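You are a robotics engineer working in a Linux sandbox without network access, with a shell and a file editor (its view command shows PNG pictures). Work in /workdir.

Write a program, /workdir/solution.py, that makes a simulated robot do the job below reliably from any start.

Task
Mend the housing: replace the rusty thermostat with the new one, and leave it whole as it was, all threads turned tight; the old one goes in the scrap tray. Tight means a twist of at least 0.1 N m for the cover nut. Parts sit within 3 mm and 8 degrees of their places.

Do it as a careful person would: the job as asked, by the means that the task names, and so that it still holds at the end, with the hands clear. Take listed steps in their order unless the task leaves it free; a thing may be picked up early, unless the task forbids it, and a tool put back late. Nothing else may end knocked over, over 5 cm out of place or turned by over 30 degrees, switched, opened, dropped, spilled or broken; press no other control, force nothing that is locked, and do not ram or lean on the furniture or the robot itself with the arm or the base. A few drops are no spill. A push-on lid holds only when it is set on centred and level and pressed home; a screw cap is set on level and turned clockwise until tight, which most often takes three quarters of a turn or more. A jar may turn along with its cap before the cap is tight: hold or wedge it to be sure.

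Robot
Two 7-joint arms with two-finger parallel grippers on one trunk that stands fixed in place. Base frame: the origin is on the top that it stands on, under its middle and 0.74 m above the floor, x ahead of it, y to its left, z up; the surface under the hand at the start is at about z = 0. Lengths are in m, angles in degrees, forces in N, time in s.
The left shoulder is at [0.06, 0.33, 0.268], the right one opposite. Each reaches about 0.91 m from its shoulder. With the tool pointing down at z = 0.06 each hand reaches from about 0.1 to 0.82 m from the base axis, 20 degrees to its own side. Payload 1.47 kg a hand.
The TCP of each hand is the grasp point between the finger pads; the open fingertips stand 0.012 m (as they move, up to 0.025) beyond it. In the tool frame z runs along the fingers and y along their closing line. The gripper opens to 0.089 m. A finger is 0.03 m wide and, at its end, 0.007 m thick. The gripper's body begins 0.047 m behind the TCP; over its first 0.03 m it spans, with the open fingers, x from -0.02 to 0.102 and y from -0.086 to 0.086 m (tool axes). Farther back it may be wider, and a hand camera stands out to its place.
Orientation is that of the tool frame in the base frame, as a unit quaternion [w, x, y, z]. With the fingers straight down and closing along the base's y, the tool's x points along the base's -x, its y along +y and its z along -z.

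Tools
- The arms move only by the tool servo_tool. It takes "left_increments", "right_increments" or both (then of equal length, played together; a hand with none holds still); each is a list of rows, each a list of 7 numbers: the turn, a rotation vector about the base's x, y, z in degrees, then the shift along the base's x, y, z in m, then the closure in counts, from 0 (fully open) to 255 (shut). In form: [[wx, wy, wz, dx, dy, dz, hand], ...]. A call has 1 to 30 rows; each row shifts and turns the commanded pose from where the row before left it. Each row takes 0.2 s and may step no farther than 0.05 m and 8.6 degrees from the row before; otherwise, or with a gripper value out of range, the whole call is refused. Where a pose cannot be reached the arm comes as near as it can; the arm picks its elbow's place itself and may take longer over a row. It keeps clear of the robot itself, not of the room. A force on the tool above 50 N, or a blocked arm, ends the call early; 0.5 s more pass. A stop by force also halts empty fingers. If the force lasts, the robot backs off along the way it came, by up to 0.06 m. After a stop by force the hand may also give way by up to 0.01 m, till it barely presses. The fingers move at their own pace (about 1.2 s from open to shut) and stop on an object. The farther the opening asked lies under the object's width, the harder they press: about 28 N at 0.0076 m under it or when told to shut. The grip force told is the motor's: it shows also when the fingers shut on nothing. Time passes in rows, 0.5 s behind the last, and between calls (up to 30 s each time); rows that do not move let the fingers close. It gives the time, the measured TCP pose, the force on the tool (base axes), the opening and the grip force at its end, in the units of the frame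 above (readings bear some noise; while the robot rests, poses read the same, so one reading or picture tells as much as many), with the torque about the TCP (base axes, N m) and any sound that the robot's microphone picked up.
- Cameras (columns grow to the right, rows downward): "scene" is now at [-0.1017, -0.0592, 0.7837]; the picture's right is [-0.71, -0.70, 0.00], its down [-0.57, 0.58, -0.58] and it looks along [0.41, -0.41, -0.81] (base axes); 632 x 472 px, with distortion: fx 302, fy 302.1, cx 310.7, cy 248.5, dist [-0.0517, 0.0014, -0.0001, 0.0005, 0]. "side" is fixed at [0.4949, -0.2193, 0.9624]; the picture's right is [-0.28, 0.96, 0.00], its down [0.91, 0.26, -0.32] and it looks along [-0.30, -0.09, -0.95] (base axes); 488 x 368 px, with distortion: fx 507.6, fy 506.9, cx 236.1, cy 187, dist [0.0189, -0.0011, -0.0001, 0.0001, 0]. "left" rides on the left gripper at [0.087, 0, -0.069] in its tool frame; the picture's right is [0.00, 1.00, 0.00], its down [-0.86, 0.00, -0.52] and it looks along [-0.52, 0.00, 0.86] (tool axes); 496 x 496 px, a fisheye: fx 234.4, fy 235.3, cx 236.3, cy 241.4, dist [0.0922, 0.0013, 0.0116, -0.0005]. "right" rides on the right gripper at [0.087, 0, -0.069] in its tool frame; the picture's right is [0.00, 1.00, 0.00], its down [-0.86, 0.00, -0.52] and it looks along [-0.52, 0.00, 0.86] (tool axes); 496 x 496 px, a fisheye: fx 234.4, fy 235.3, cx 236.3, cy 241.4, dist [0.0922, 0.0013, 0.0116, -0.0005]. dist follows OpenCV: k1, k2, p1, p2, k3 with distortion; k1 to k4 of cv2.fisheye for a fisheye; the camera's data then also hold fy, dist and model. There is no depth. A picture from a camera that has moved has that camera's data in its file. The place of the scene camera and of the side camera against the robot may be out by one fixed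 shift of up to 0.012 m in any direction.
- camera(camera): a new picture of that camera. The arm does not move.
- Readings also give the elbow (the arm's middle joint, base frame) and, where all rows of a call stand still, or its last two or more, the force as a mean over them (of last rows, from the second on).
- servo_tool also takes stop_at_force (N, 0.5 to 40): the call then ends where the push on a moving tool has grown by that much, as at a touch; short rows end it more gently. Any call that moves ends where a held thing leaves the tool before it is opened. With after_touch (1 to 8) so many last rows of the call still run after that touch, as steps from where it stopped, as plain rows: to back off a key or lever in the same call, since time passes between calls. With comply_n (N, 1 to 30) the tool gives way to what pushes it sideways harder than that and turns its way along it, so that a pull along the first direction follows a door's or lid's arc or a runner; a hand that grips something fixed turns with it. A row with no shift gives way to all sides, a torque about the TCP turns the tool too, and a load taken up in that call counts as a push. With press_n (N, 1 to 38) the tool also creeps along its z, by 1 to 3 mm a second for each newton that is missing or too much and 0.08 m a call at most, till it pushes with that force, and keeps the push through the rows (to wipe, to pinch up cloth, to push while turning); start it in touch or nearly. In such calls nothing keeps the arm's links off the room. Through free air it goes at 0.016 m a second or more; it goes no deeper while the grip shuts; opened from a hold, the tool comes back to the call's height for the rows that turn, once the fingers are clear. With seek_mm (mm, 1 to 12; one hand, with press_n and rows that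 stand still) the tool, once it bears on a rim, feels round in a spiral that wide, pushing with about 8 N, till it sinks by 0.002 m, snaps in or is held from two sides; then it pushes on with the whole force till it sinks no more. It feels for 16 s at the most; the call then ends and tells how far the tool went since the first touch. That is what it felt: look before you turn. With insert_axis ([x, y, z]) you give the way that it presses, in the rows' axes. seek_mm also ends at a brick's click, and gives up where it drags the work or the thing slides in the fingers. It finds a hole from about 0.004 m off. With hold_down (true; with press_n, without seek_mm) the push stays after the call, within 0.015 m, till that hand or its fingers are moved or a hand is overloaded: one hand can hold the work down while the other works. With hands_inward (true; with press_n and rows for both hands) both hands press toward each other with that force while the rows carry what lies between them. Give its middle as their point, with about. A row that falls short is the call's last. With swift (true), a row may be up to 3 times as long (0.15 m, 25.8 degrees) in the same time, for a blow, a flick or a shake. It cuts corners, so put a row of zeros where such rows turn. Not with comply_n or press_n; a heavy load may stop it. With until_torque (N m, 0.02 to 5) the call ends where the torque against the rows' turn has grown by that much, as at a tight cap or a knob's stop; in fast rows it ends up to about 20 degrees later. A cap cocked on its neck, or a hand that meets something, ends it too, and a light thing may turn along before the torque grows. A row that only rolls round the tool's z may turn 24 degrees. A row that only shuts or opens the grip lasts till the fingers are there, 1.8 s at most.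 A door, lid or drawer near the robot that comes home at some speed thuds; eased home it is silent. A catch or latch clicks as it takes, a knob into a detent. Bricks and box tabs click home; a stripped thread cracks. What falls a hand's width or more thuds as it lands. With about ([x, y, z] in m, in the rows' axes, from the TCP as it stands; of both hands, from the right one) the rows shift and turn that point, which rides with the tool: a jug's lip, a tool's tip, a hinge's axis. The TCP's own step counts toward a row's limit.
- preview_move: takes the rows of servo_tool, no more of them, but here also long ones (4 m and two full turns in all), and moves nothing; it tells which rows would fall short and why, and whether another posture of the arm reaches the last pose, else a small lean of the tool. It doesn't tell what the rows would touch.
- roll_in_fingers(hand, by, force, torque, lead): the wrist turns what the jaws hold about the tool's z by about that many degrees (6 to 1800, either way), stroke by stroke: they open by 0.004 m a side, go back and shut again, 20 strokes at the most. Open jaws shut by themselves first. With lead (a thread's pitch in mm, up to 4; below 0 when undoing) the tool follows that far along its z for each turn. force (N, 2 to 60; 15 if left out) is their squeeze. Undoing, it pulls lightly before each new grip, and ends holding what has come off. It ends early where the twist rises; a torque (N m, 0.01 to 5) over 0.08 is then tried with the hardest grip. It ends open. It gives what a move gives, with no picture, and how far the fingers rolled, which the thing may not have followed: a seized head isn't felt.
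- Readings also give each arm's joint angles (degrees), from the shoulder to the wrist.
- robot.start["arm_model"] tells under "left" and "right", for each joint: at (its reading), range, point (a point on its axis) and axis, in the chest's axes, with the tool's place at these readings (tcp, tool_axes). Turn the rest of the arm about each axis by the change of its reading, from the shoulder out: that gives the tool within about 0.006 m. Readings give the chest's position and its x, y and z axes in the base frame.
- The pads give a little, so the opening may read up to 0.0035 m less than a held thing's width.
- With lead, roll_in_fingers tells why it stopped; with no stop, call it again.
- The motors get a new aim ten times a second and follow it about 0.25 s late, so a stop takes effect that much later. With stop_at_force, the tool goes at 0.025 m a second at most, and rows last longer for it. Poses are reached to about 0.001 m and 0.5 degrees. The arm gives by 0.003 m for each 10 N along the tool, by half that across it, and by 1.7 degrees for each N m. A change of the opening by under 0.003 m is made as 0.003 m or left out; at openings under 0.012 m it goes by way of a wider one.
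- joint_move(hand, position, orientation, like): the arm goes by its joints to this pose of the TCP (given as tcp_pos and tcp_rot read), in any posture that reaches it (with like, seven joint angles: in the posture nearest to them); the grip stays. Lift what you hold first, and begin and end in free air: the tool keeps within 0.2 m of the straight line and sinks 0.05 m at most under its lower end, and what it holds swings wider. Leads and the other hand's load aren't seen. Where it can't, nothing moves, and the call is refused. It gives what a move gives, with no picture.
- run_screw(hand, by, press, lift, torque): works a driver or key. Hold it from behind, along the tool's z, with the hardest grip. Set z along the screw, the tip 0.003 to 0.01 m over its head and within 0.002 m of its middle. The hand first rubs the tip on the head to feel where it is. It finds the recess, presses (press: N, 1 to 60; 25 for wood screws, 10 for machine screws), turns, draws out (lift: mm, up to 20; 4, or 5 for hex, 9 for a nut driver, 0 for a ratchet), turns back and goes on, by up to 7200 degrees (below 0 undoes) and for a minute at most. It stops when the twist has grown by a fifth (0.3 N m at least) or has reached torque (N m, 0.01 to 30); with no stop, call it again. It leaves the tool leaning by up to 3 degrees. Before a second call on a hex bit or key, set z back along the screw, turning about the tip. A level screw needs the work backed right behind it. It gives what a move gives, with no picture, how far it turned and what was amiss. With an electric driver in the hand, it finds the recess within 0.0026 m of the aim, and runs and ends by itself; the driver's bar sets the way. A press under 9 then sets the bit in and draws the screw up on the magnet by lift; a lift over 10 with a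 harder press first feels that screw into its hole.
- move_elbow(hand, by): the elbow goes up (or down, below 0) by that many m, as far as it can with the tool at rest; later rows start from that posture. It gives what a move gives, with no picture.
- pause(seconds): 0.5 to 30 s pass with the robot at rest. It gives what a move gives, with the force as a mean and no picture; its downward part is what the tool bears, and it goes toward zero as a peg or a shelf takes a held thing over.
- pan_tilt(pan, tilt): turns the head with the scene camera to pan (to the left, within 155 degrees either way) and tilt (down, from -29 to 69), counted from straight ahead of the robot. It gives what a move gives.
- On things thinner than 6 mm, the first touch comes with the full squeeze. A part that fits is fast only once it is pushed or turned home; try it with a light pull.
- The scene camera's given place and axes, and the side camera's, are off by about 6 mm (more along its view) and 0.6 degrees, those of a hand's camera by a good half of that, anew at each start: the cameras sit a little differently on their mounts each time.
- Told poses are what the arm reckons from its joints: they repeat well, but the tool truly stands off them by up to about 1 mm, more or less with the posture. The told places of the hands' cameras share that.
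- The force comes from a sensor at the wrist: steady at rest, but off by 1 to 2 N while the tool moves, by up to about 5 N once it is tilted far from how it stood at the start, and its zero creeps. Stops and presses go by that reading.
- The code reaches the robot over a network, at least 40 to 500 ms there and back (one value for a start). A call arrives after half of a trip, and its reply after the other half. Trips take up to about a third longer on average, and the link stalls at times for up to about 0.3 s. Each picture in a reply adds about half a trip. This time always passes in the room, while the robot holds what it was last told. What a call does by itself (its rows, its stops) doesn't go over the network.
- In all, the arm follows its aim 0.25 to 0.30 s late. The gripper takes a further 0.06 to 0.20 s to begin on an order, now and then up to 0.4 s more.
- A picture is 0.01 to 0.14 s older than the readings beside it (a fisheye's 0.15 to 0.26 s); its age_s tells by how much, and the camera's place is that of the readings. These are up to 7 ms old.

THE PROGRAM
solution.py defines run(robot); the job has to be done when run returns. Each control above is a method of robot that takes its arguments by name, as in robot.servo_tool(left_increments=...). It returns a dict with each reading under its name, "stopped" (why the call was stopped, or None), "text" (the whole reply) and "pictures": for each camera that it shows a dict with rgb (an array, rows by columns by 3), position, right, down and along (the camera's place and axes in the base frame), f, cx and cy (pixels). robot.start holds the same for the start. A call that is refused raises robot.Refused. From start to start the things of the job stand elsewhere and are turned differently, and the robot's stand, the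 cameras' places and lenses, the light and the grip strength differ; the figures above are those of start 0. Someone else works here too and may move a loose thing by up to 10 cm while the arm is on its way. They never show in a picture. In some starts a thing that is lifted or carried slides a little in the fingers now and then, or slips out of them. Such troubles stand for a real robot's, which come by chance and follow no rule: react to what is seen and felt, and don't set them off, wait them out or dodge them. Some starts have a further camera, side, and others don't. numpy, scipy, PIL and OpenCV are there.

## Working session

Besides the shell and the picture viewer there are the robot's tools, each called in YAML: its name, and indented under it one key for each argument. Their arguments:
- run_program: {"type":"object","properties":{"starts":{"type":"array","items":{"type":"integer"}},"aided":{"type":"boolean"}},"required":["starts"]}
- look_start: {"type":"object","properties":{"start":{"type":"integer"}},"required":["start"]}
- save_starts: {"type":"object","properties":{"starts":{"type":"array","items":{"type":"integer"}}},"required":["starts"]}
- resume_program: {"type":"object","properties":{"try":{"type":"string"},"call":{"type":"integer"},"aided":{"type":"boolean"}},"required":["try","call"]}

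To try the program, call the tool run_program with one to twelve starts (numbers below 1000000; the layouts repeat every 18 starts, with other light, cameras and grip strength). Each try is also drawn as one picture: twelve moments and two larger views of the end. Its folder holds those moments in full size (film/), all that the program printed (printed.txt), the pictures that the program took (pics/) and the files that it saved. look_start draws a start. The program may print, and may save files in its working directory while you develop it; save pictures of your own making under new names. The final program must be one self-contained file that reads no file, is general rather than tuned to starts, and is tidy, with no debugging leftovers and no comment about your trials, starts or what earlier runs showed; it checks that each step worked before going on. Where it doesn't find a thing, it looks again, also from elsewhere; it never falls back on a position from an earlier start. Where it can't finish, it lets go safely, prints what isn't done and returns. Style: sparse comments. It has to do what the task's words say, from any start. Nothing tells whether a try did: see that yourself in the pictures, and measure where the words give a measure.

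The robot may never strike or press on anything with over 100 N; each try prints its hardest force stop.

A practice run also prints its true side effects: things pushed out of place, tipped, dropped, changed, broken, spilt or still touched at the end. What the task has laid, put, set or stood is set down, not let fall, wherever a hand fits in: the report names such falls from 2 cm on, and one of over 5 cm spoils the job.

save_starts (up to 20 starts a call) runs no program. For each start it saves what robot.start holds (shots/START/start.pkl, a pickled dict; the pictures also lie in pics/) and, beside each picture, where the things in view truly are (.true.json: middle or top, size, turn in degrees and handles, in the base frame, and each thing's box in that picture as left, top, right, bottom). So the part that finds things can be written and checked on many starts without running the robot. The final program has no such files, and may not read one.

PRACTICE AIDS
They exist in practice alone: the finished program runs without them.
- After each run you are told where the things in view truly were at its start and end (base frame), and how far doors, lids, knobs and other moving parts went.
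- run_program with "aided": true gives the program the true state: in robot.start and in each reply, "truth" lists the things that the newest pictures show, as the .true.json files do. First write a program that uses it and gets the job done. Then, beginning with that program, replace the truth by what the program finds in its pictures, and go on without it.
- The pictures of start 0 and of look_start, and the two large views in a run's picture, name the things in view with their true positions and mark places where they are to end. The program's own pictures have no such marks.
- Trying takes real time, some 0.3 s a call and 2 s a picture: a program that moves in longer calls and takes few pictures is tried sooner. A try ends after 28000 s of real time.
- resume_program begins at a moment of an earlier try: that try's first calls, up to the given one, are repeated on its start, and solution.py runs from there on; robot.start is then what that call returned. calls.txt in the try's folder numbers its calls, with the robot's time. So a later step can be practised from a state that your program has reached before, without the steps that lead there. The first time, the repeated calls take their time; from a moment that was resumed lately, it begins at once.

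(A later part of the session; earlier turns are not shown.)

```bash
cd /workdir && cat parts/00_head.py parts/05_shapes.py parts/07_models.py parts/10_view.py
```

```text
"""Replace the thermostat in the housing: nuts off, cover off, swap, cover on, nuts tight.

Things are found by fitting edge models to the pictures of the hand cameras.
Lengths are in m, angles in degrees.
"""
import copy
import functools
import itertools
import math

import cv2
import numpy as np
from scipy.spatial import ConvexHull, KDTree
from scipy.spatial.transform import Rotation

UP = np.array([0.0, 0.0, 1.0])


class Trouble(Exception):
    """A step did not work out."""


def wrap(angle, period=360.0):
    return (angle + period / 2) % period - period / 2


def unit(v):
    return v / np.maximum(np.linalg.norm(v, axis=-1, keepdims=True), 1e-12)


def apart(a, b):
    """Distance as seen from above."""
    return np.linalg.norm(np.subtract(a, b)[..., :2], axis=-1)


def bearing(v):
    return math.degrees(math.atan2(v[1], v[0]))


def turn(vector):
    return Rotation.from_rotvec(vector, degrees=True).as_matrix()


def turn_vector(matrix):
    return Rotation.from_matrix(matrix).as_rotvec(degrees=True)


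class Pose:
    def __init__(self, p=(0, 0, 0), R=None):
        self.p = np.array(p, float)
        self.R = np.eye(3) if R is None else np.array(R, float)

    def __matmul__(self, other):
        return Pose(self.p + self.R @ other.p, self.R @ other.R)

    def __call__(self, points):
        return np.asarray(points) @ self.R.T + self.p

    def inverse(self):
        return Pose(-self.R.T @ self.p, self.R.T)

    def shifted(self, by):
        return Pose(self.p + by, self.R)

    def at_height(self, z):
        return Pose([self.p[0], self.p[1], z], self.R)

    @property
    def tilt(self):
        return math.degrees(math.atan2(math.hypot(*self.R[:2, 2]), self.R[2, 2]))

    @property
    def lean(self):
        """Rotation vector that tips the vertical onto the z axis."""
        toward = math.atan2(self.R[1, 2], self.R[0, 2])
        return self.tilt * np.array([-math.sin(toward), math.cos(toward), 0.0])

    @property
    def yaw(self):
        return bearing(turn(-self.lean) @ self.R[:, 0])


def flat(x=0.0, y=0.0, z=0.0, yaw=0.0):
    return Pose([x, y, z], turn([0, 0, yaw]))


def pitched(angle):
    return Pose(R=turn([0, angle, 0]))


def spun(pose, step, span=360):
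    return [pose @ flat(yaw=yaw) for yaw in range(0, span, step)]
class Solid:
    """Convex hull of some corners. Each edge sample holds a point, its step and the two faces' normals."""

    def __init__(self, points, step=0.002):
        hull = ConvexHull(points)
        self.planes = np.unique(hull.equations.round(6), axis=0)
        self.centre = (hull.min_bound + hull.max_bound) / 2
        self.radius = np.linalg.norm(hull.points - self.centre, axis=1).max()
        samples = []
        for (face, k), other in np.ndenumerate(hull.neighbors):
            normals = hull.equations[[face, other], :3]
            if other > face and normals[0] @ normals[1] < 0.99999:
                a, b = hull.points[np.delete(hull.simplices[face], k)]
                count = math.ceil(np.linalg.norm(b - a) / step)
                samples += [[a + (b - a) * (i + 0.5) / count, (b - a) / count, *normals] for i in range(count)]
        self.edges = np.array(samples)

    def heights(self, points):
        return points @ self.planes[:, :3].T + self.planes[:, 3]

    def hides(self, points, eye, skin):
        toward = self.centre - eye
        hidden = toward @ toward - (unit(points - eye) @ toward) ** 2 < (self.radius + skin) ** 2
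        near, far = self.heights(points[hidden]) - skin, self.heights(eye) - skin
        crossing = near / np.where(near == far, 1e-12, near - far)
        enters = np.where(near > 0, np.where(far > 0, 2.0, crossing), 0.0).max(axis=1)
        hidden[hidden] = enters < np.where(far > 0, crossing, 1.0).clip(max=1.0).min(axis=1)
        return hidden


class Shape:
    """Solids, circles on their faces as (x, y, z, radius), and points of known colour."""

    def __init__(self, solids, circles=(), period=180, **colours):
        self.solids, self.period, self.colours = solids, period, colours
        rims = [[[x, y, z] + radius * v, np.cross(UP, v) * radius * math.tau / 36, UP, -UP]
                for x, y, z, radius in circles for v in ring(1.0)]
        self.edges = np.concatenate([solid.edges for solid in solids] + [np.reshape(rims, (-1, 4, 3))])
        self.points = self.edges[:, 0]
        self.centre = (self.points.min(axis=0) + self.points.max(axis=0)) / 2
        self.radius = np.linalg.norm(self.points - self.centre, axis=1).max()


class Thing:
    def __init__(self, shape, pose):
        self.shape, self.pose = shape, pose

    @property
    def centre(self):
        return self.pose(self.shape.centre)

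    @property
    def foot(self):
        return self.pose(self.shape.points)[:, 2].min()

    def hides(self, points, eye, skin=-0.0003):
        points, eye = map(self.pose.inverse(), (points, eye))
        return np.any([solid.hides(points, eye, skin) for solid in self.shape.solids], axis=0)

    def outline(self, eye):
        """Points and steps of the creases and silhouettes that face the eye."""
        point, step, first, second = self.shape.edges.transpose(1, 0, 2)
        ray = unit(self.pose.inverse()(eye) - point)
        a, b = (first * ray).sum(axis=1), (second * ray).sum(axis=1)
        shown = (a * b < 0) | (((first * second).sum(axis=1) < 0.8) & (np.minimum(a, b) > 0.2))
        return self.pose(point[shown]), step[shown] @ self.pose.R.T

    def touches(self, points, margin):
        points = self.pose.inverse()(points)
        inside = np.zeros(len(points), bool)
        for solid in self.shape.solids:
            near = np.linalg.norm(points - solid.centre, axis=1) < solid.radius + margin
            inside[near] |= solid.heights(points[near]).max(axis=1) < margin
        return inside

    def meets(self, other, margin):
        if np.linalg.norm(self.centre - other.centre) > self.shape.radius + other.shape.radius + margin:
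            return False
        return any(a.touches(b.pose(b.shape.points), margin).any() for a, b in ((self, other), (other, self)))


def ring(radius, x=0.0, y=0.0, z=0.0, sides=36):
    angles = np.arange(sides) * math.tau / sides
    return np.column_stack([x + radius * np.cos(angles), y + radius * np.sin(angles), np.full(sides, z)])


def corners(x, y):
    return [(x, y), (-x, y), (-x, -y), (x, -y)]


def oblong(length, width, radius=0.0, z=0.0):
    return np.vstack([ring(radius, x, y, z, 16) for x, y in corners(length / 2 - radius, width / 2 - radius)])


def prism(outline, low, high, step=0.002):
    return Solid([*(outline + low * UP), *(outline + high * UP)], step)
STUDS = (-0.048, 0.048)
PITCH = 0.00125
THERMOSTAT_SEAT, COVER_SEAT, NUT_SEAT, THREAD_START = 0.033, 0.062, 0.092, 0.0997
FULL_OPENING, FINGERTIP = 0.0888, 0.0234

FLANGE = np.vstack([ring(0.035)] + [ring(0.0118, x) for x in STUDS])
HOUSING = Shape([prism(oblong(0.19, 0.1295, 0.007), 0, 0.008, 0.004), prism(FLANGE, 0.008, 0.062, 0.004)]
                + [prism(ring(0.005, x, y, sides=18), 0.008, 0.012) for x, y in corners(0.0845, 0.0543)]
                + [prism(ring(0.004, x, sides=18), 0.062, 0.101, 0.003) for x in STUDS],
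                [(0, 0, 0.062, 0.028)],
                blue=[(x, y, 0.008) for x, y in corners(0.075, 0.045) + corners(0.085, 0.02) + corners(0.03, 0.055)],
                pale=[(x, 0, 0.072) for x in (-0.033, 0.033)])
COVER = Shape([prism(FLANGE, 0, 0.0095), prism(ring(0.026), 0.0095, 0.028), prism(ring(0.016), 0.028, 0.062, 0.003)]
              + [prism(ring(0.01, x), 0.0095, 0.03, 0.003) for x in STUDS],
              [(0, 0, 0.062, 0.0123)] + [(x, 0, 0.03, 0.005) for x in STUDS],
              pale=[*ring(0.022, z=0.028, sides=6), *((x, 0, 0.01) for x in (-0.054, -0.035, 0.035, 0.054))])
NUT = Shape([prism(ring(0.0084, sides=24), 0, 0.003), prism(ring(0.0075, sides=6), 0.003, 0.013, 0.0015)],
            [(0, 0, 0.013, 0.0042)], period=60, brass=ring(0.0055, z=0.006, sides=6))
THERMOSTAT = ([prism(ring(0.0155), 0, 0.0265), prism(ring(0.0269), 0.0265, 0.029), prism(ring(0.015), 0.029, 0.031),
               Solid([*oblong(0.033, 0.012, z=0.029), *oblong(0.0265, 0.012, z=0.048)])],
              [(0, 0, 0.029, 0.0236)])
NEW = Shape(*THERMOSTAT, brass=[*ring(0.018, z=0.029, sides=6), (0, 0, 0.04)])
OLD = Shape(*THERMOSTAT, rust=NEW.colours["brass"])
TRAY = Shape([Solid([*oblong(0.125, 0.096, 0.01), *oblong(0.13, 0.1, 0.01, 0.035)], 0.004)],
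             red=[(x, y, 0.035) for x, y in corners(0.052, 0.038) + corners(0.02, 0.015)])
RACK = Shape([prism(oblong(0.136, 0.065), 0, 0.032, 0.004)], [(x, 0, 0.032, 0.0175) for x in (-0.034, 0.034)],
             pale=[(x, y, 0.032) for x, y in corners(0.058, 0.023) + corners(0.006, 0.02)])
LEAFLET = Shape([Solid([(x, y, z) for x in (-0.21, 0.21) for y, z in ((-0.095, 0), (0.045, 0.265), (0.095, 0))],
                       0.008)], period=360,
                pale=[(x, y, z) for x in (-0.195, -0.07, 0.07, 0.195) for y, z in ((-0.09, 0.01), (-0.03, 0.125))],
                wood=[(x, -0.11, 0) for x in (-0.19, -0.07, 0.07, 0.19)] + [(x, -0.085, 0) for x in (-0.235, 0.235)])
PALM = Solid([*oblong(0.04, 0.11, z=0.047), *oblong(0.08, 0.12, z=0.13), *oblong(0.1, 0.1, z=0.3)], 0.012)
CAMERA = Solid([*(oblong(0.034, 0.044) + [-0.087, 0, 0.05]), *(oblong(0.08, 0.044) + [-0.068, 0, 0.11])], 0.008)


@functools.cache
def finger_shape(opening):
    tip = -FINGERTIP + 0.0115 * (opening / FULL_OPENING) ** 3
    knuckle = 0.054 - 0.14 * opening
    pad = [(x, y, z) for x in (-0.015, 0.015) for y in (0, 0.007) for z in (0, 0.044)]
    back = [(x, 0.013, z) for x in (-0.008, 0.008) for z in (0.009, 0.044)]
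    link = [(x, y, z) for x in (-0.015, 0.015)
            for y, z in ((0, 0.042), (0.02, 0.042), (knuckle, 0.06), (knuckle, 0.09), (-opening / 2, 0.09))]
    return Shape([Solid((np.array(piece) + [0, opening / 2, tip]) * [1, side, 1], 0.005)
                  for piece in (pad + back, link) for side in (1, -1)])


@functools.cache
def hand_shape(opening):
    return Shape(finger_shape(opening).solids + [PALM, CAMERA])
def sample(image, pixels, method=cv2.INTER_CUBIC):
    count = pixels.size // 2
    padded = np.resize(pixels.astype(np.float32), (count // 256 + 1, 256, 2))
    values = cv2.remap(image, padded, None, method)
    return values.reshape(-1, *image.shape[2:])[:count].reshape(pixels.shape[:-1] + image.shape[2:])


def ramp(value, low, high):
    return np.clip((value - low) / (high - low), 0, 1)


def distinctness(slope):
    return slope ** 2 / (slope ** 2 + 0.06 ** 2)


class View:
    """One picture of a hand's fisheye camera."""

    def __init__(self, picture, hand, opening, mount):
        self.picture, self.hand = picture, hand
        self.fingers = Thing(finger_shape(round(opening, 3)), hand)
        axes = np.column_stack([picture["right"], picture["down"], picture["along"]])
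        self.told = Pose(picture["position"], Rotation.from_matrix(axes).as_matrix())
        self.pose = self.told @ mount
        self.rgb = cv2.GaussianBlur(np.asarray(picture["rgb"], np.float32), (0, 0), 0.6)
        brightness = cv2.GaussianBlur(self.rgb.mean(axis=2), (0, 0), 5)[..., None] + 40
        self.slopes = [cv2.Scharr(self.rgb, -1, *order) / 32 / brightness for order in ((1, 0), (0, 1))]

    @property
    def mount(self):
        return self.told.inverse() @ self.pose

    def colours(self):
        red, green, blue = np.log(self.rgb + 12).transpose(2, 0, 1)
        warm, yellow, light = red - green, green - blue, self.rgb.mean(axis=2)
        brass = ramp(yellow - 1.5 * warm, 0.08, 0.22)
        wood = ramp(warm + yellow, 0.15, 0.3) * ramp(warm - yellow, 0.25, 0.12) * (1 - brass)
        return {"blue": ramp(warm + yellow, 0.0, -0.2),
                "red": ramp(warm - 2 * yellow, 0.1, 0.35),
                "brass": np.maximum(brass, 0.6 * ramp(light, 235, 250)),
                "rust": ramp(warm - 0.8 * yellow, 0.03, 0.1) * ramp(warm - yellow, 0.6, 0.4) * ramp(light, 130, 90),
                "pale": ramp(np.hypot(warm, yellow), 0.25, 0.12) * ramp(light, 25, 60),
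                "wood": wood}

    def edge_map(self):
        """Nearness of an edge, for each of eight directions."""
        dx, dy = self.slopes
        layers = []
        for nx, ny, _ in ring(1.0, sides=16)[:8].tolist():
            across, along = np.linalg.norm([dx * nx + dy * ny, dx * ny - dy * nx], axis=3)
            layers.append(distinctness(across) * (across > 2.5 * along))
        return cv2.GaussianBlur(np.dstack(layers), (0, 0), 0.8)

    def project(self, points, pose=None):
        pose = pose or self.pose
        local = (points - pose.p) @ pose.R
        radius = np.maximum(np.hypot(local[..., 0], local[..., 1]), 1e-9)
        angle = np.arctan2(radius, local[..., 2])
        k, square = self.picture["dist"], angle * angle
        scale = angle * (1 + square * (k[0] + square * (k[1] + square * (k[2] + square * k[3])))) / radius
        return (local[..., :2] * scale[..., None] * [self.picture["f"], self.picture["fy"]]
                + [self.picture["cx"], self.picture["cy"]])

    def covers(self, points):
        """Inside the lens's circle and not behind the gripper's body."""
        ray = unit(points - self.pose.p)
        in_hand = ray @ self.hand.R
        return (ray @ self.pose.R[:, 2] > 0.62) & (in_hand[..., 0] < -1.8 * in_hand[..., 2])

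    def sees(self, points, things):
        seen = self.covers(points) & ~self.fingers.hides(points, self.pose.p, 0.0015)
        for thing in things:
            seen[seen] = ~thing.hides(points[seen], self.pose.p)
        return seen

    def trace(self, things, scene, limit=5000):
        """The things' visible edges: points, their pixels, normals and lengths in the picture."""
        points, steps = map(np.concatenate, zip(*(thing.outline(self.pose.p) for thing in things)))
        stride = math.ceil(len(points) / limit)
        points, steps = points[::stride], steps[::stride] * stride
        seen = self.sees(points, [*things, *scene])
        points, steps = points[seen], steps[seen]
        pixels = self.project(points)
        along = self.project(points + steps / 2) - self.project(points - steps / 2)
        return points, pixels, unit(along[:, ::-1] * [1, -1]), np.linalg.norm(along, axis=1)

    def snap(self, pixels, normals, reach):
        """How far along each normal the picture shows a matching edge, and how well it matches."""
        steps = np.arange(-2.5 * reach - 0.5, 2.5 * reach + 0.6, 0.5)
        line = pixels[:, None] + steps[:, None] * normals[:, None]
        dx, dy = (sample(slope, line) for slope in self.slopes)
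        nx, ny = normals.T[..., None, None]
        across, along = np.linalg.norm([dx * nx + dy * ny, dx * ny - dy * nx], axis=3)
        a, b, c = across[:, :-2], across[:, 1:-1], across[:, 2:]
        peak = (b > a) & (b >= c) & (b > 1.7 * along[:, 1:-1])
        offsets = steps[1:-1] + 0.25 * peak * (c - a) / np.maximum(2 * b - a - c, 1e-9)
        matches = peak * distinctness(b) * np.exp(-0.5 * (offsets / reach) ** 2)
        best = np.arange(len(pixels)), matches.argmax(axis=1)
        return offsets[best], matches[best]
```

```bash
cd /workdir && cat parts/20_fit.py parts/30_arm.py parts/40_parts.py
```

```text
ALIKE = 0.42
HERE = np.zeros((1, 3))
SLIDING = (0.004, 0.004, 0, 0, 0, 6)
LOOSE = (0.004, 0.004, 0.004, 6, 6, 10)
MOUNT_PLAY = (0.005, 0.005, 0.006, 0.4, 0.4, 0.4)
NARROW = (3, 2, 2, 1.4, 1, 1, 0.7, 0.7)
WIDE = (8, 6, 5, 4, 3) + NARROW


def nudge(vector):
    return Pose(vector[:3], turn(vector[3:]))


def fit(things, views, scene, play, camera_play=(0,) * 6, axes=None, reaches=NARROW):
    """Move the things as one, and the camera on its mount, till their edges lie on the pictures'.

    play is how far each of x, y, z and the three turns may be expected to be off.
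    """
    play = np.array([*play, *camera_play], float)
    ways = np.diag(play)[play > 0]
    gone = np.zeros(len(ways))
    for reach in reaches:
        pivot = Pose(things[0].centre, axes)
        stiffness, pull = np.eye(len(ways)), -gone
        trials = [(pivot @ nudge(way[:6]) @ pivot.inverse(), nudge(way[6:])) for way in 0.01 * ways]
        for view in views:
            points, pixels, normals, lengths = view.trace(things, scene)
            offsets, matches = view.snap(pixels, normals, reach)
            shifts = [view.project(motion(points), view.pose @ mount) - pixels for motion, mount in trials]
            rates = (shifts * normals).sum(axis=2) / 0.01
            weighted = rates * matches * lengths / (4 * reach ** 2)
            stiffness, pull = stiffness + weighted @ rates.T, pull + weighted @ offsets
        step = np.linalg.solve(stiffness, pull)
        gone = gone + step
        for thing in things:
            thing.pose = pivot @ nudge((step @ ways)[:6]) @ pivot.inverse() @ thing.pose
        for view in views:
            view.pose = view.pose @ nudge((step @ ways)[6:])
    return likeness(things, views, scene)


def likeness(things, views, scene, reach=1.0):
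    """The share of the things' edges that the pictures show."""
    found, total = 0.0, 10.0
    for view in views:
        _, pixels, normals, lengths = view.trace(things, scene)
        found, total = found + view.snap(pixels, normals, reach)[1] @ lengths, total + lengths.sum()
    return found / total


def grid(centre, half, step):
    xs, ys = (c + step * np.arange(-int(h / step), int(h / step) + 1) for c, h in zip(centre[:2], np.broadcast_to(half, 2)))
    return np.array([(x, y, 0.0) for x in xs for y in ys])


def colour_match(shape, pose, views, shifts=HERE):
    """For each shift of the pose, how well the pictures show the shape's colours."""
    found, total = 0.0, 1.0
    for view, (colour, probes) in itertools.product(views, shape.colours.items()):
        points = pose(probes)[:, None] + shifts
        covered = view.covers(points)
        found = found + (sample(view.colours[colour], view.project(points), cv2.INTER_LINEAR) * covered).sum(axis=0)
        total = total + covered.sum(axis=0)
    return found / total


def edge_match(thing, views, scene, shifts):
    """For each shift of the thing, how near its edges come to those in the pictures."""
    found, total = np.zeros(len(shifts)), 10.0
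    for view in views:
        points, _, normals, lengths = view.trace([thing], scene, 150)
        layer = np.round(np.arctan2(normals[:, 1], normals[:, 0]) * 8 / math.pi).astype(int) % 8
        pixels = np.round(view.project(points + shifts[:, None])).astype(int).clip(0, len(view.rgb) - 1)
        found += view.edge_map[pixels[..., 1], pixels[..., 0], layer] @ lengths
        total += lengths.sum()
    return found / total


def guesses(shape, stances, spots, views, scene, seeds=4):
    """Likely poses of the shape near any of the spots, in any of the stances: by colour first, then by edges."""
    size = np.ptp(shape.points, axis=0).max()
    colours = np.array([colour_match(shape, stance, views, spots) for stance in stances])
    promise, found = colours.max(axis=0), []
    shifts = grid((0, 0), 0.06 * size + 0.006, 0.01 * size + 0.001)
    while len(found) < 2 * seeds and promise.max() > max(0.2, 0.6 * colours.max()):
        i, trials = promise.argmax(), []
        for k in np.flatnonzero(colours[:, i] > 0.8 * promise[i]):
            pose = stances[k].shifted(spots[i])
            match = edge_match(Thing(shape, pose), views, scene, shifts)
            trials.append((match.max(), pose.shifted(shifts[match.argmax()])))
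        found += sorted(trials, key=lambda trial: -trial[0])[:2]
        promise[np.linalg.norm(spots - spots[i], axis=1) < 2 * shifts.max()] = 0
    return [pose for _, pose in sorted(found, key=lambda trial: -trial[0])[:seeds]]


def seek(shape, stances, spots, views, scene, play, seeds=4):
    """The best fitting pose, or None where nothing looks like the shape."""
    things = [Thing(shape, pose) for pose in guesses(shape, stances, spots, views, scene, seeds)]
    results = [(fit([thing], views, scene, play), thing.pose) for thing in things]
    return max([(ALIKE, None), *results], key=lambda result: result[0])[1]
# Hand poses are kept upright: z runs up the wrist, y is the closing line, the camera sits at -x.
TOOL_IN_HAND = np.diag([-1.0, 1.0, -1.0])
SHUT = 0.0
CRUISE = 0.34


def hand_pose(reading, side):
    w, x, y, z = reading[side + "_tcp_rot"]
    return Pose(reading[side + "_tcp_pos"], Rotation.from_quat([x, y, z, w]).as_matrix() @ TOOL_IN_HAND)


class Arm:
    def __init__(self, robot, side):
        self.robot, self.side, self.reading = robot, side, robot.start
        self.outward = 1 if side == "left" else -1
        self.shoulder = np.array([0.06, 0.33 * self.outward, 0.0])
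        self.rest = flat(0.3, 0.58 * self.outward, CRUISE + 0.04, -135 * self.outward)
        self.aim, self.opening = self.pose, FULL_OPENING
        self.mount, self.calibrated = Pose(), False

    @property
    def pose(self):
        return hand_pose(self.reading, self.side)

    @property
    def width(self):
        return self.reading[self.side + "_grip_width"]

    @property
    def twist(self):
        return self.reading[self.side + "_wrist_torque"][2]

    def heading(self, pose):
        """Wrist roll: 0 with the camera facing away from the shoulder, at its stop near 180."""
        return wrap(pose.yaw + 180 - bearing(pose.p - self.shoulder))

    def strain(self, pose):
        reach, heading = apart(pose(0.25 * UP), self.shoulder), self.heading(pose)
        if not 0.185 < reach < 0.7 or abs(heading) > 168:
            return math.inf
        return ((reach - 0.43) / 0.2) ** 4 + (heading / 140) ** 4 + pose.tilt / 10

    def between(self, start, end, step, angle):
        """Poses from start to end, swung about the shoulder so that the wrist never meets its stop."""
        def polar(pose):
            return np.array([apart(pose.p, self.shoulder), bearing(pose.p - self.shoulder), pose.p[2],
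                             self.heading(pose), *pose.lean])

        def cartesian(q):
            spot = self.shoulder + turn([0, 0, q[1]]) @ [q[0], 0, q[2]]
            return Pose(spot, turn(q[4:]) @ turn([0, 0, q[1] + q[3] - 180]))

        a, b = polar(start), polar(end)
        d = b - a
        length = math.hypot(d[0], math.radians(d[1]) * max(a[0], b[0]), d[2])
        swing = abs(d[1] + d[3]) + np.linalg.norm(d[4:])
        count = max(1, math.ceil(length / step), math.ceil(swing / angle))
        return [cartesian(a + d * (i + 1) / count) for i in range(count)]

    def route(self, stops, step, angle):
        return [pose for a, b in itertools.pairwise([self.aim, *stops]) for pose in self.between(a, b, step, angle)]

    def rows(self, poses):
        counts = round(255 * (1 - self.opening / FULL_OPENING))
        return {self.side + "_increments": [[*turn_vector(b.R @ a.R.T).tolist(), *(b.p - a.p).tolist(), counts]
                                            for a, b in itertools.pairwise([self.aim, *poses])]}

    def call(self, control, **arguments):
        try:
            return getattr(self.robot, control)(**arguments)
        except self.robot.Refused as refusal:
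            raise Trouble(f"{control} was refused: {refusal}") from None

    def can_follow(self, *stops):
        reply = self.call("preview_move", **self.rows(self.route(stops, 0.12, 45)[:30]))
        return self.side + " hand would fall short" not in reply

    def play(self, poses, **options):
        """One row for each pose. Gives the reason for a stop, or None."""
        for first in range(0, len(poses), 30):
            line = [self.aim, *poses[first:first + 30]]
            self.reading = self.call("servo_tool", **self.rows(line[1:]), **options)
            stopped = self.reading["stopped"]
            self.aim = self.pose if stopped else line[-1]
            if stopped and "on the row's line" in stopped:
                here = self.pose
                a, b = min(itertools.pairwise(line), key=lambda ab: np.linalg.norm(ab[0].p + ab[1].p - 2 * here.p))
                way = unit(b.p - a.p)
                self.aim = Pose(a.p + way * (way @ (here.p - a.p)), here.R)
            if stopped:
                return stopped
        return None

    def move(self, *stops, step=0.04):
        """Through free air."""
        stopped = self.play(self.route(stops, step, 8.2))
        if stopped:
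            raise Trouble(stopped)
        off, twisted = self.pose.p - self.aim.p, turn_vector(self.pose.R @ self.aim.R.T)
        if np.linalg.norm(off) > 0.006 or np.linalg.norm(twisted) > 4:
            self.aim = self.pose
            raise Trouble(f"the {self.side} hand fell short")
        self.aim = Pose(self.aim.p + 0.35 * off, turn(0.35 * twisted) @ self.aim.R)

    def settle(self, pose):
        """Arrive as exactly as the joints allow; they ignore tiny steps, so each try takes a run-up."""
        self.move(pose)
        for _ in range(3):
            if apart(self.pose.p, pose.p) > 0.00045:
                self.move(pose.shifted(0.005 * UP), pose)

    def feel(self, rise, force, step=0.002):
        """Straight up or down till the force is met. Gives the reason for a stop, or None."""
        count = max(1, math.ceil(abs(rise) / step))
        return self.play([self.aim.shifted(rise * UP * (i + 1) / count) for i in range(count)], stop_at_force=force)

    def screw(self, by, step=22.5, **options):
        """Roll the wrist and follow the thread's lead. Gives the reason for a stop, or None."""
        angles = np.linspace(0, by, max(1, math.ceil(abs(by) / step)) + 1)[1:]
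        lead = PITCH / 360 if self.opening == SHUT else 0
        return self.play([self.aim @ flat(z=lead * angle, yaw=angle) for angle in angles], **options)

    def fingers(self, opening):
        self.opening = opening
        self.play([self.aim])
        return self.width

    def wait(self):
        self.reading = self.call("pause", seconds=0.5)

    def raise_elbow(self):
        self.reading = self.call("move_elbow", hand=self.side, by=0.2)
        self.aim = self.pose

    def look(self):
        self.wait()
        picture = self.call("camera", camera=self.side)["pictures"][self.side]
        return View(picture, self.pose, self.width, self.mount)
def grips(tips, yaws=(0,), leans=(0,)):
    """Hand poses in a part's frame that bring the fingertips down to the given height."""
    return [flat(z=tips + 0.015 * abs(math.sin(math.radians(lean))), yaw=yaw) @ pitched(lean) @ flat(z=FINGERTIP)
            for lean in leans for yaw in yaws]


class Part(Thing):
    """A loose part. It is steady while its height and tilt are known."""

    def __init__(self, name, shape, pose, steady=True):
        super().__init__(shape, pose)
        self.name, self.steady = name, steady
        if shape is NUT:
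            self.width, self.grips = 0.013, grips(0.0045)
        elif shape is COVER:
            self.width, self.grips = 0.032, grips(0.035, yaws=range(0, 180, 30))
        else:
            self.width, self.grips = 0.012, grips(0.034, leans=(0, -12, 12, -24, 24))

    @property
    def opening(self):
        return self.width + 0.011
```

```bash
cd /workdir && cat parts/50_bench.py parts/60_handler.py
```

```text
TABLE = grid((0.26, 0), (0.3, 0.75), 0.005)
HOVER = 0.05 * UP


class Bench:
    """What is known of the table, and how to move and look over it."""

    def __init__(self, robot):
        self.arms = [Arm(robot, side) for side in ("left", "right")]
        self.arm = self.arms[-1]
        self.things, self.parts, self.housing = [], [], None
        self.load = self.hold = None
        self.bare = np.zeros(len(TABLE), bool)

    def around(self, *things):
        return [thing for thing in self.things + self.parts if thing not in things]

    def assembly(self):
        return [self.housing] + [part for part in self.parts if part is not self.load and part.steady
                                 and apart(part.pose.p, self.housing.pose.p) < 0.055]

    def is_clear(self, pose, opening, margin, part=None):
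        movers = [Thing(hand_shape(round(opening, 3)), pose)]
        if self.load and not part:
            movers.append(Thing(self.load.shape, pose @ self.hold))
        return movers[0].foot > 0 and not any(mover.meets(thing, margin) for mover in movers
                                              for thing in self.around(part, self.load))

    def way_to(self, goal):
        """Up, across and down, as low as is safe. None where the arm can't get there."""
        arm = self.arm
        lowest = max(arm.aim.p[2], goal.p[2])
        for z in [lowest] + [z for z in (0.15, 0.18, 0.21, 0.26, CRUISE) if z > lowest]:
            ends = arm.aim.at_height(z), goal.at_height(z)
            if all(self.is_clear(pose, arm.width, 0.01) for pose in arm.between(*ends, 0.015, 10)):
                if arm.can_follow(*ends, goal):
                    return [*ends, goal]
                ends = arm.aim.at_height(CRUISE), goal.at_height(CRUISE)
                return [*ends, goal] if z < CRUISE and arm.can_follow(*ends, goal) else None
        return None

    def can_work_at(self, pose, part):
        return bool(self.arm.strain(pose) < math.inf and self.is_clear(pose, part.opening, 0.002, part)
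                    and self.way_to(pose))

    def go(self, goal):
        stops = self.way_to(goal)
        if not stops:
            raise Trouble(f"the {self.arm.side} hand finds no way")
        self.arm.move(*stops)

    def use(self, arm):
        if arm is not self.arm:
            self.go(self.arm.rest)
            self.arm = arm
        if self.housing and not arm.calibrated:
            self.calibrate()

    def look(self):
        view = self.arm.look()
        if self.load:
            self.load.pose = view.hand @ self.hold
        return view

    def look_from(self, poses):
        """Views from those of the poses that the hand can take."""
        for pose in poses:
            stops = self.arm.strain(pose) < math.inf and self.is_clear(pose, self.arm.width, 0.01) and self.way_to(pose)
            if stops:
                self.arm.move(*stops)
                yield self.look()

    def ring_round(self, point, z, headings):
        return [flat(*point[:2], z, bearing(point - self.arm.shoulder) + 180 + heading) for heading in headings]

    def calibrate(self):
        """Find how the camera sits on its hand from views all round the housing."""
        self.arm.fingers(FULL_OPENING)
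        views = list(self.look_from(self.ring_round(self.housing.pose.p, 0.16, (-110, 0, 110))))
        if len(views) > 1:
            if fit(self.assembly(), views, [], SLIDING, MOUNT_PLAY, reaches=WIDE) < ALIKE:
                raise Trouble("the housing does not look as it should")
            self.arm.mount = views[0].mount
        self.arm.calibrated = True

    def refit_housing(self, views):
        things = self.assembly()
        fit(things, views, self.around(*things), (0.0005, 0.0005, 0, 0, 0, 0.3), reaches=(2, 1.4, 1, 0.7, 0.7))

    def locate(self, part, views):
        """Refine the part's pose; it has to show in the last view."""
        period, scene = part.shape.period, self.around(part)
        stances = spun(part.pose @ flat(yaw=-period / 2), 15, period)
        pose = seek(part.shape, stances, HERE, views, scene, SLIDING if part.steady else LOOSE)
        if not pose or likeness([Thing(part.shape, pose)], views[-1:], scene) < 0.8 * ALIKE:
            raise Trouble(f"the {part.name} is not where it was")
        part.pose = pose
        level = min((0.0, 0.004, 0.008, 0.032), key=lambda z: abs(z - pose.p[2]))
        if not part.steady and pose.tilt < 5 and abs(level - pose.p[2]) < 0.002:
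            part.pose, part.steady = flat(*part.centre[:2], level, pose.yaw), True
            fit([part], views, scene, SLIDING)

    def inspect(self, part, grip):
        """Look at the part from two sides, ending above it in the attitude for the grip."""
        above = (part.pose @ grip).shifted(HOVER)
        aside = [flat(*part.centre[:2], above.p[2] + 0.02, above.yaw + swing) for swing in (-70, 70)]
        aside.sort(key=lambda pose: abs(self.arm.heading(pose) - self.arm.heading(self.arm.aim)))
        aside += [pose.shifted(0.08 * UP) for pose in aside]
        views = [] if part.steady else list(itertools.islice(self.look_from(aside), 1))
        self.go(above)
        views.append(self.look())
        self.locate(part, views)
        return views

    def search(self, part):
        """Look for a part that has fallen or been moved, from more and more places."""
        spots = grid(part.centre, 0.25, 0.004)
        for arm in sorted(self.arms, key=lambda arm: arm is not self.arm):
            self.use(arm)
            arm.fingers(FULL_OPENING)
            for z in (0.17, 0.28):
                views = list(self.look_from(self.ring_round(part.centre, z, (-110, 0, 110))))
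                for stances, where in ((spun(part.pose, 15, part.shape.period), HERE),
                                       (spun(Pose(), 15, part.shape.period), spots)):
                    pose = views and seek(part.shape, stances, where, views, self.around(part), LOOSE)
                    if pose:
                        part.pose, part.steady = pose, False
                        return
        raise Trouble(f"the {part.name} is nowhere to be seen")

    def free_spots(self, part, near):
        """Places on the bare table with room for the part, nearest first."""
        taken = np.vstack([TABLE[~self.bare]] + [thing.pose(thing.shape.points) for thing in self.around(part)])
        spots = grid((0.26, 0), (0.24, 0.66), 0.03)
        room = KDTree(taken[:, :2]).query(spots[:, :2])[0]
        spots = sorted(spots[room > max(0.04, part.shape.radius + 0.015)], key=lambda spot: apart(spot, near))
        return [pose for spot in spots[:30] for pose in spun(Pose(spot), 30)]
FEELING_ROUND = [np.zeros(3), *ring(0.001, sides=6), *ring(0.002, sides=8)]


class Handler(Bench):
    """Picking parts up and setting them down."""

    def ranked(self, arm, part, grip, poses):
        """(effort, pose) for those poses of the part that the arm may manage with this grip, easiest first."""
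        efforts = [(arm.strain(pose @ grip) + 10 * apart(pose.p, part.pose.p), pose) for pose in poses]
        return sorted((pair for pair in efforts if pair[0] < math.inf), key=lambda pair: pair[0])

    def plan(self, part, places, arms):
        """Take up the arm that best gets the part to one of the places. Gives the grip and the place, or None."""
        starts = [part.pose] if self.load else spun(part.pose, part.shape.period)
        options = []
        for arm, grip in [(self.arm, self.hold.inverse())] if self.load else itertools.product(arms, part.grips):
            ends = [self.ranked(arm, part, grip, poses) for poses in (starts, places)]
            if all(ends):
                options.append((ends[0][0][0] + ends[1][0][0] + 2 * (arm is not self.arm), arm, grip, ends))
        options.sort(key=lambda option: option[0])
        for _, arm, grip, ends in sorted(options, key=lambda option: option[1] is not options[0][1]):
            self.use(arm)
            start, place = (next((pose for _, pose in end if self.can_work_at(pose @ grip, part)), None) for end in ends)
            if start and place:
                part.pose = start
                return grip, place
        return None

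    def clamp(self, part):
        if abs(self.arm.fingers(SHUT) - part.width) > 0.0025:
            raise Trouble(f"the fingers did not get hold of the {part.name}")

    def take(self, part, grip):
        """From above the part, go down and close the fingers on it."""
        arm, goal = self.arm, part.pose @ grip
        arm.settle(goal.shifted(0.03 * UP))
        if arm.feel(goal.p[2] - arm.pose.p[2], 5, 0.003):
            raise Trouble(f"the fingers met something at the {part.name}")
        self.clamp(part)
        self.load, self.hold = part, grip.inverse().shifted(arm.pose.inverse()(goal.p) * [1, 0, 1])

    def lift(self):
        if self.arm.feel(0.05, 12, 0.003):
            raise Trouble(f"the {self.load.name} did not come up")
        self.load.pose = self.arm.pose @ self.hold

    def check_hold(self, view):
        """Follow the part if it has slid in the fingers."""
        part = self.load
        if self.arm.width < 0.5 * part.width:
            raise Trouble(f"the {part.name} has slipped out")
        slides = np.outer(np.arange(-14, 4), 0.001 * UP)
        seen = Thing(part.shape, part.pose.shifted(slides[edge_match(part, [view], [], slides).argmax()]))
        alike = fit([seen], [view], [], (0.0002, 0, 0.003, 0, 2, 1), axes=view.hand.R, reaches=(2, 1.4, 1, 0.7, 0.7))
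        note("hold", part.name, alike, likeness([part], [view], []), view.hand.R.T @ (seen.centre - part.centre) * 1e3, turn_vector(part.pose.R.T @ seen.pose.R))
        if np.linalg.norm(seen.centre - part.centre) > 0.001 and alike > likeness([part], [view], []) + 0.08:
            self.hold = view.hand.inverse() @ seen.pose

    def lower(self, place, offsets, is_home=None):
        """Bring the load down till it bears, feeling round the place if it comes to rest too high."""
        arm, height = self.arm, 0.045
        for offset in offsets:
            goal = place.shifted(offset) @ self.hold.inverse()
            arm.settle(goal.shifted(height * UP))
            stopped = height > 0.01 and arm.feel(0.006 - height, 5) or arm.feel(-0.016, 4, 0.001)
            height = arm.pose.p[2] - goal.p[2]
            note("lower", self.load.name, offset * 1e3, height * 1e3, (arm.pose.p - goal.p) * 1e3)
            if not stopped or arm.width < 0.5 * self.load.width:
                break
            if is_home() if is_home else height < 0.0017 or len(offsets) == 1 and height < 0.006:
                return
            height = max(height, 0) + 0.005
            arm.move(arm.aim.at_height(goal.p[2] + height))
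        raise Trouble(f"the {self.load.name} did not go into its place")

    def let_go(self):
        part, arm = self.load, self.arm
        part.pose, self.load = arm.pose @ self.hold, None
        arm.fingers(part.opening)
        if arm.feel(0.05, 8, 0.005):
            raise Trouble(f"the fingers caught on the {part.name}")

    def fetch(self, part, places, arms=None):
        """Pick the part up and hold it over one of the places. Gives that place and a view of it."""
        planned = self.plan(part, places, arms or self.arms)
        if not planned:
            raise Trouble(f"no hand can take the {part.name} there")
        grip, place = planned
        if not self.load:
            self.arm.raise_elbow()
            self.arm.fingers(part.opening)
            self.inspect(part, grip)
            self.take(part, grip)
            self.lift()
        self.go((place @ grip).shifted(HOVER))
        view = self.look()
        self.check_hold(view)
        return place, view

    def set_down(self, place, offsets=HERE):
        part = self.load
        self.lower(place, offsets)
        self.let_go()
        part.pose, part.steady = place, True
        view = self.look()
        self.locate(part, [view])
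        return view

    def park(self, part):
        place, view = self.fetch(part, self.free_spots(part, part.pose.p))
        cells = np.flatnonzero(apart(TABLE, place.p) < part.shape.radius + 0.01)
        cells = cells[view.sees(TABLE[cells], self.around())]
        covered = cells[sample(view.colours["wood"], view.project(TABLE[cells])) < 0.3]
        note("park", len(covered), len(cells))
        if len(covered) > 3 + 0.15 * len(cells):
            self.bare[covered] = False
            raise Trouble("something lies where the table was bare")
        self.set_down(place)
```

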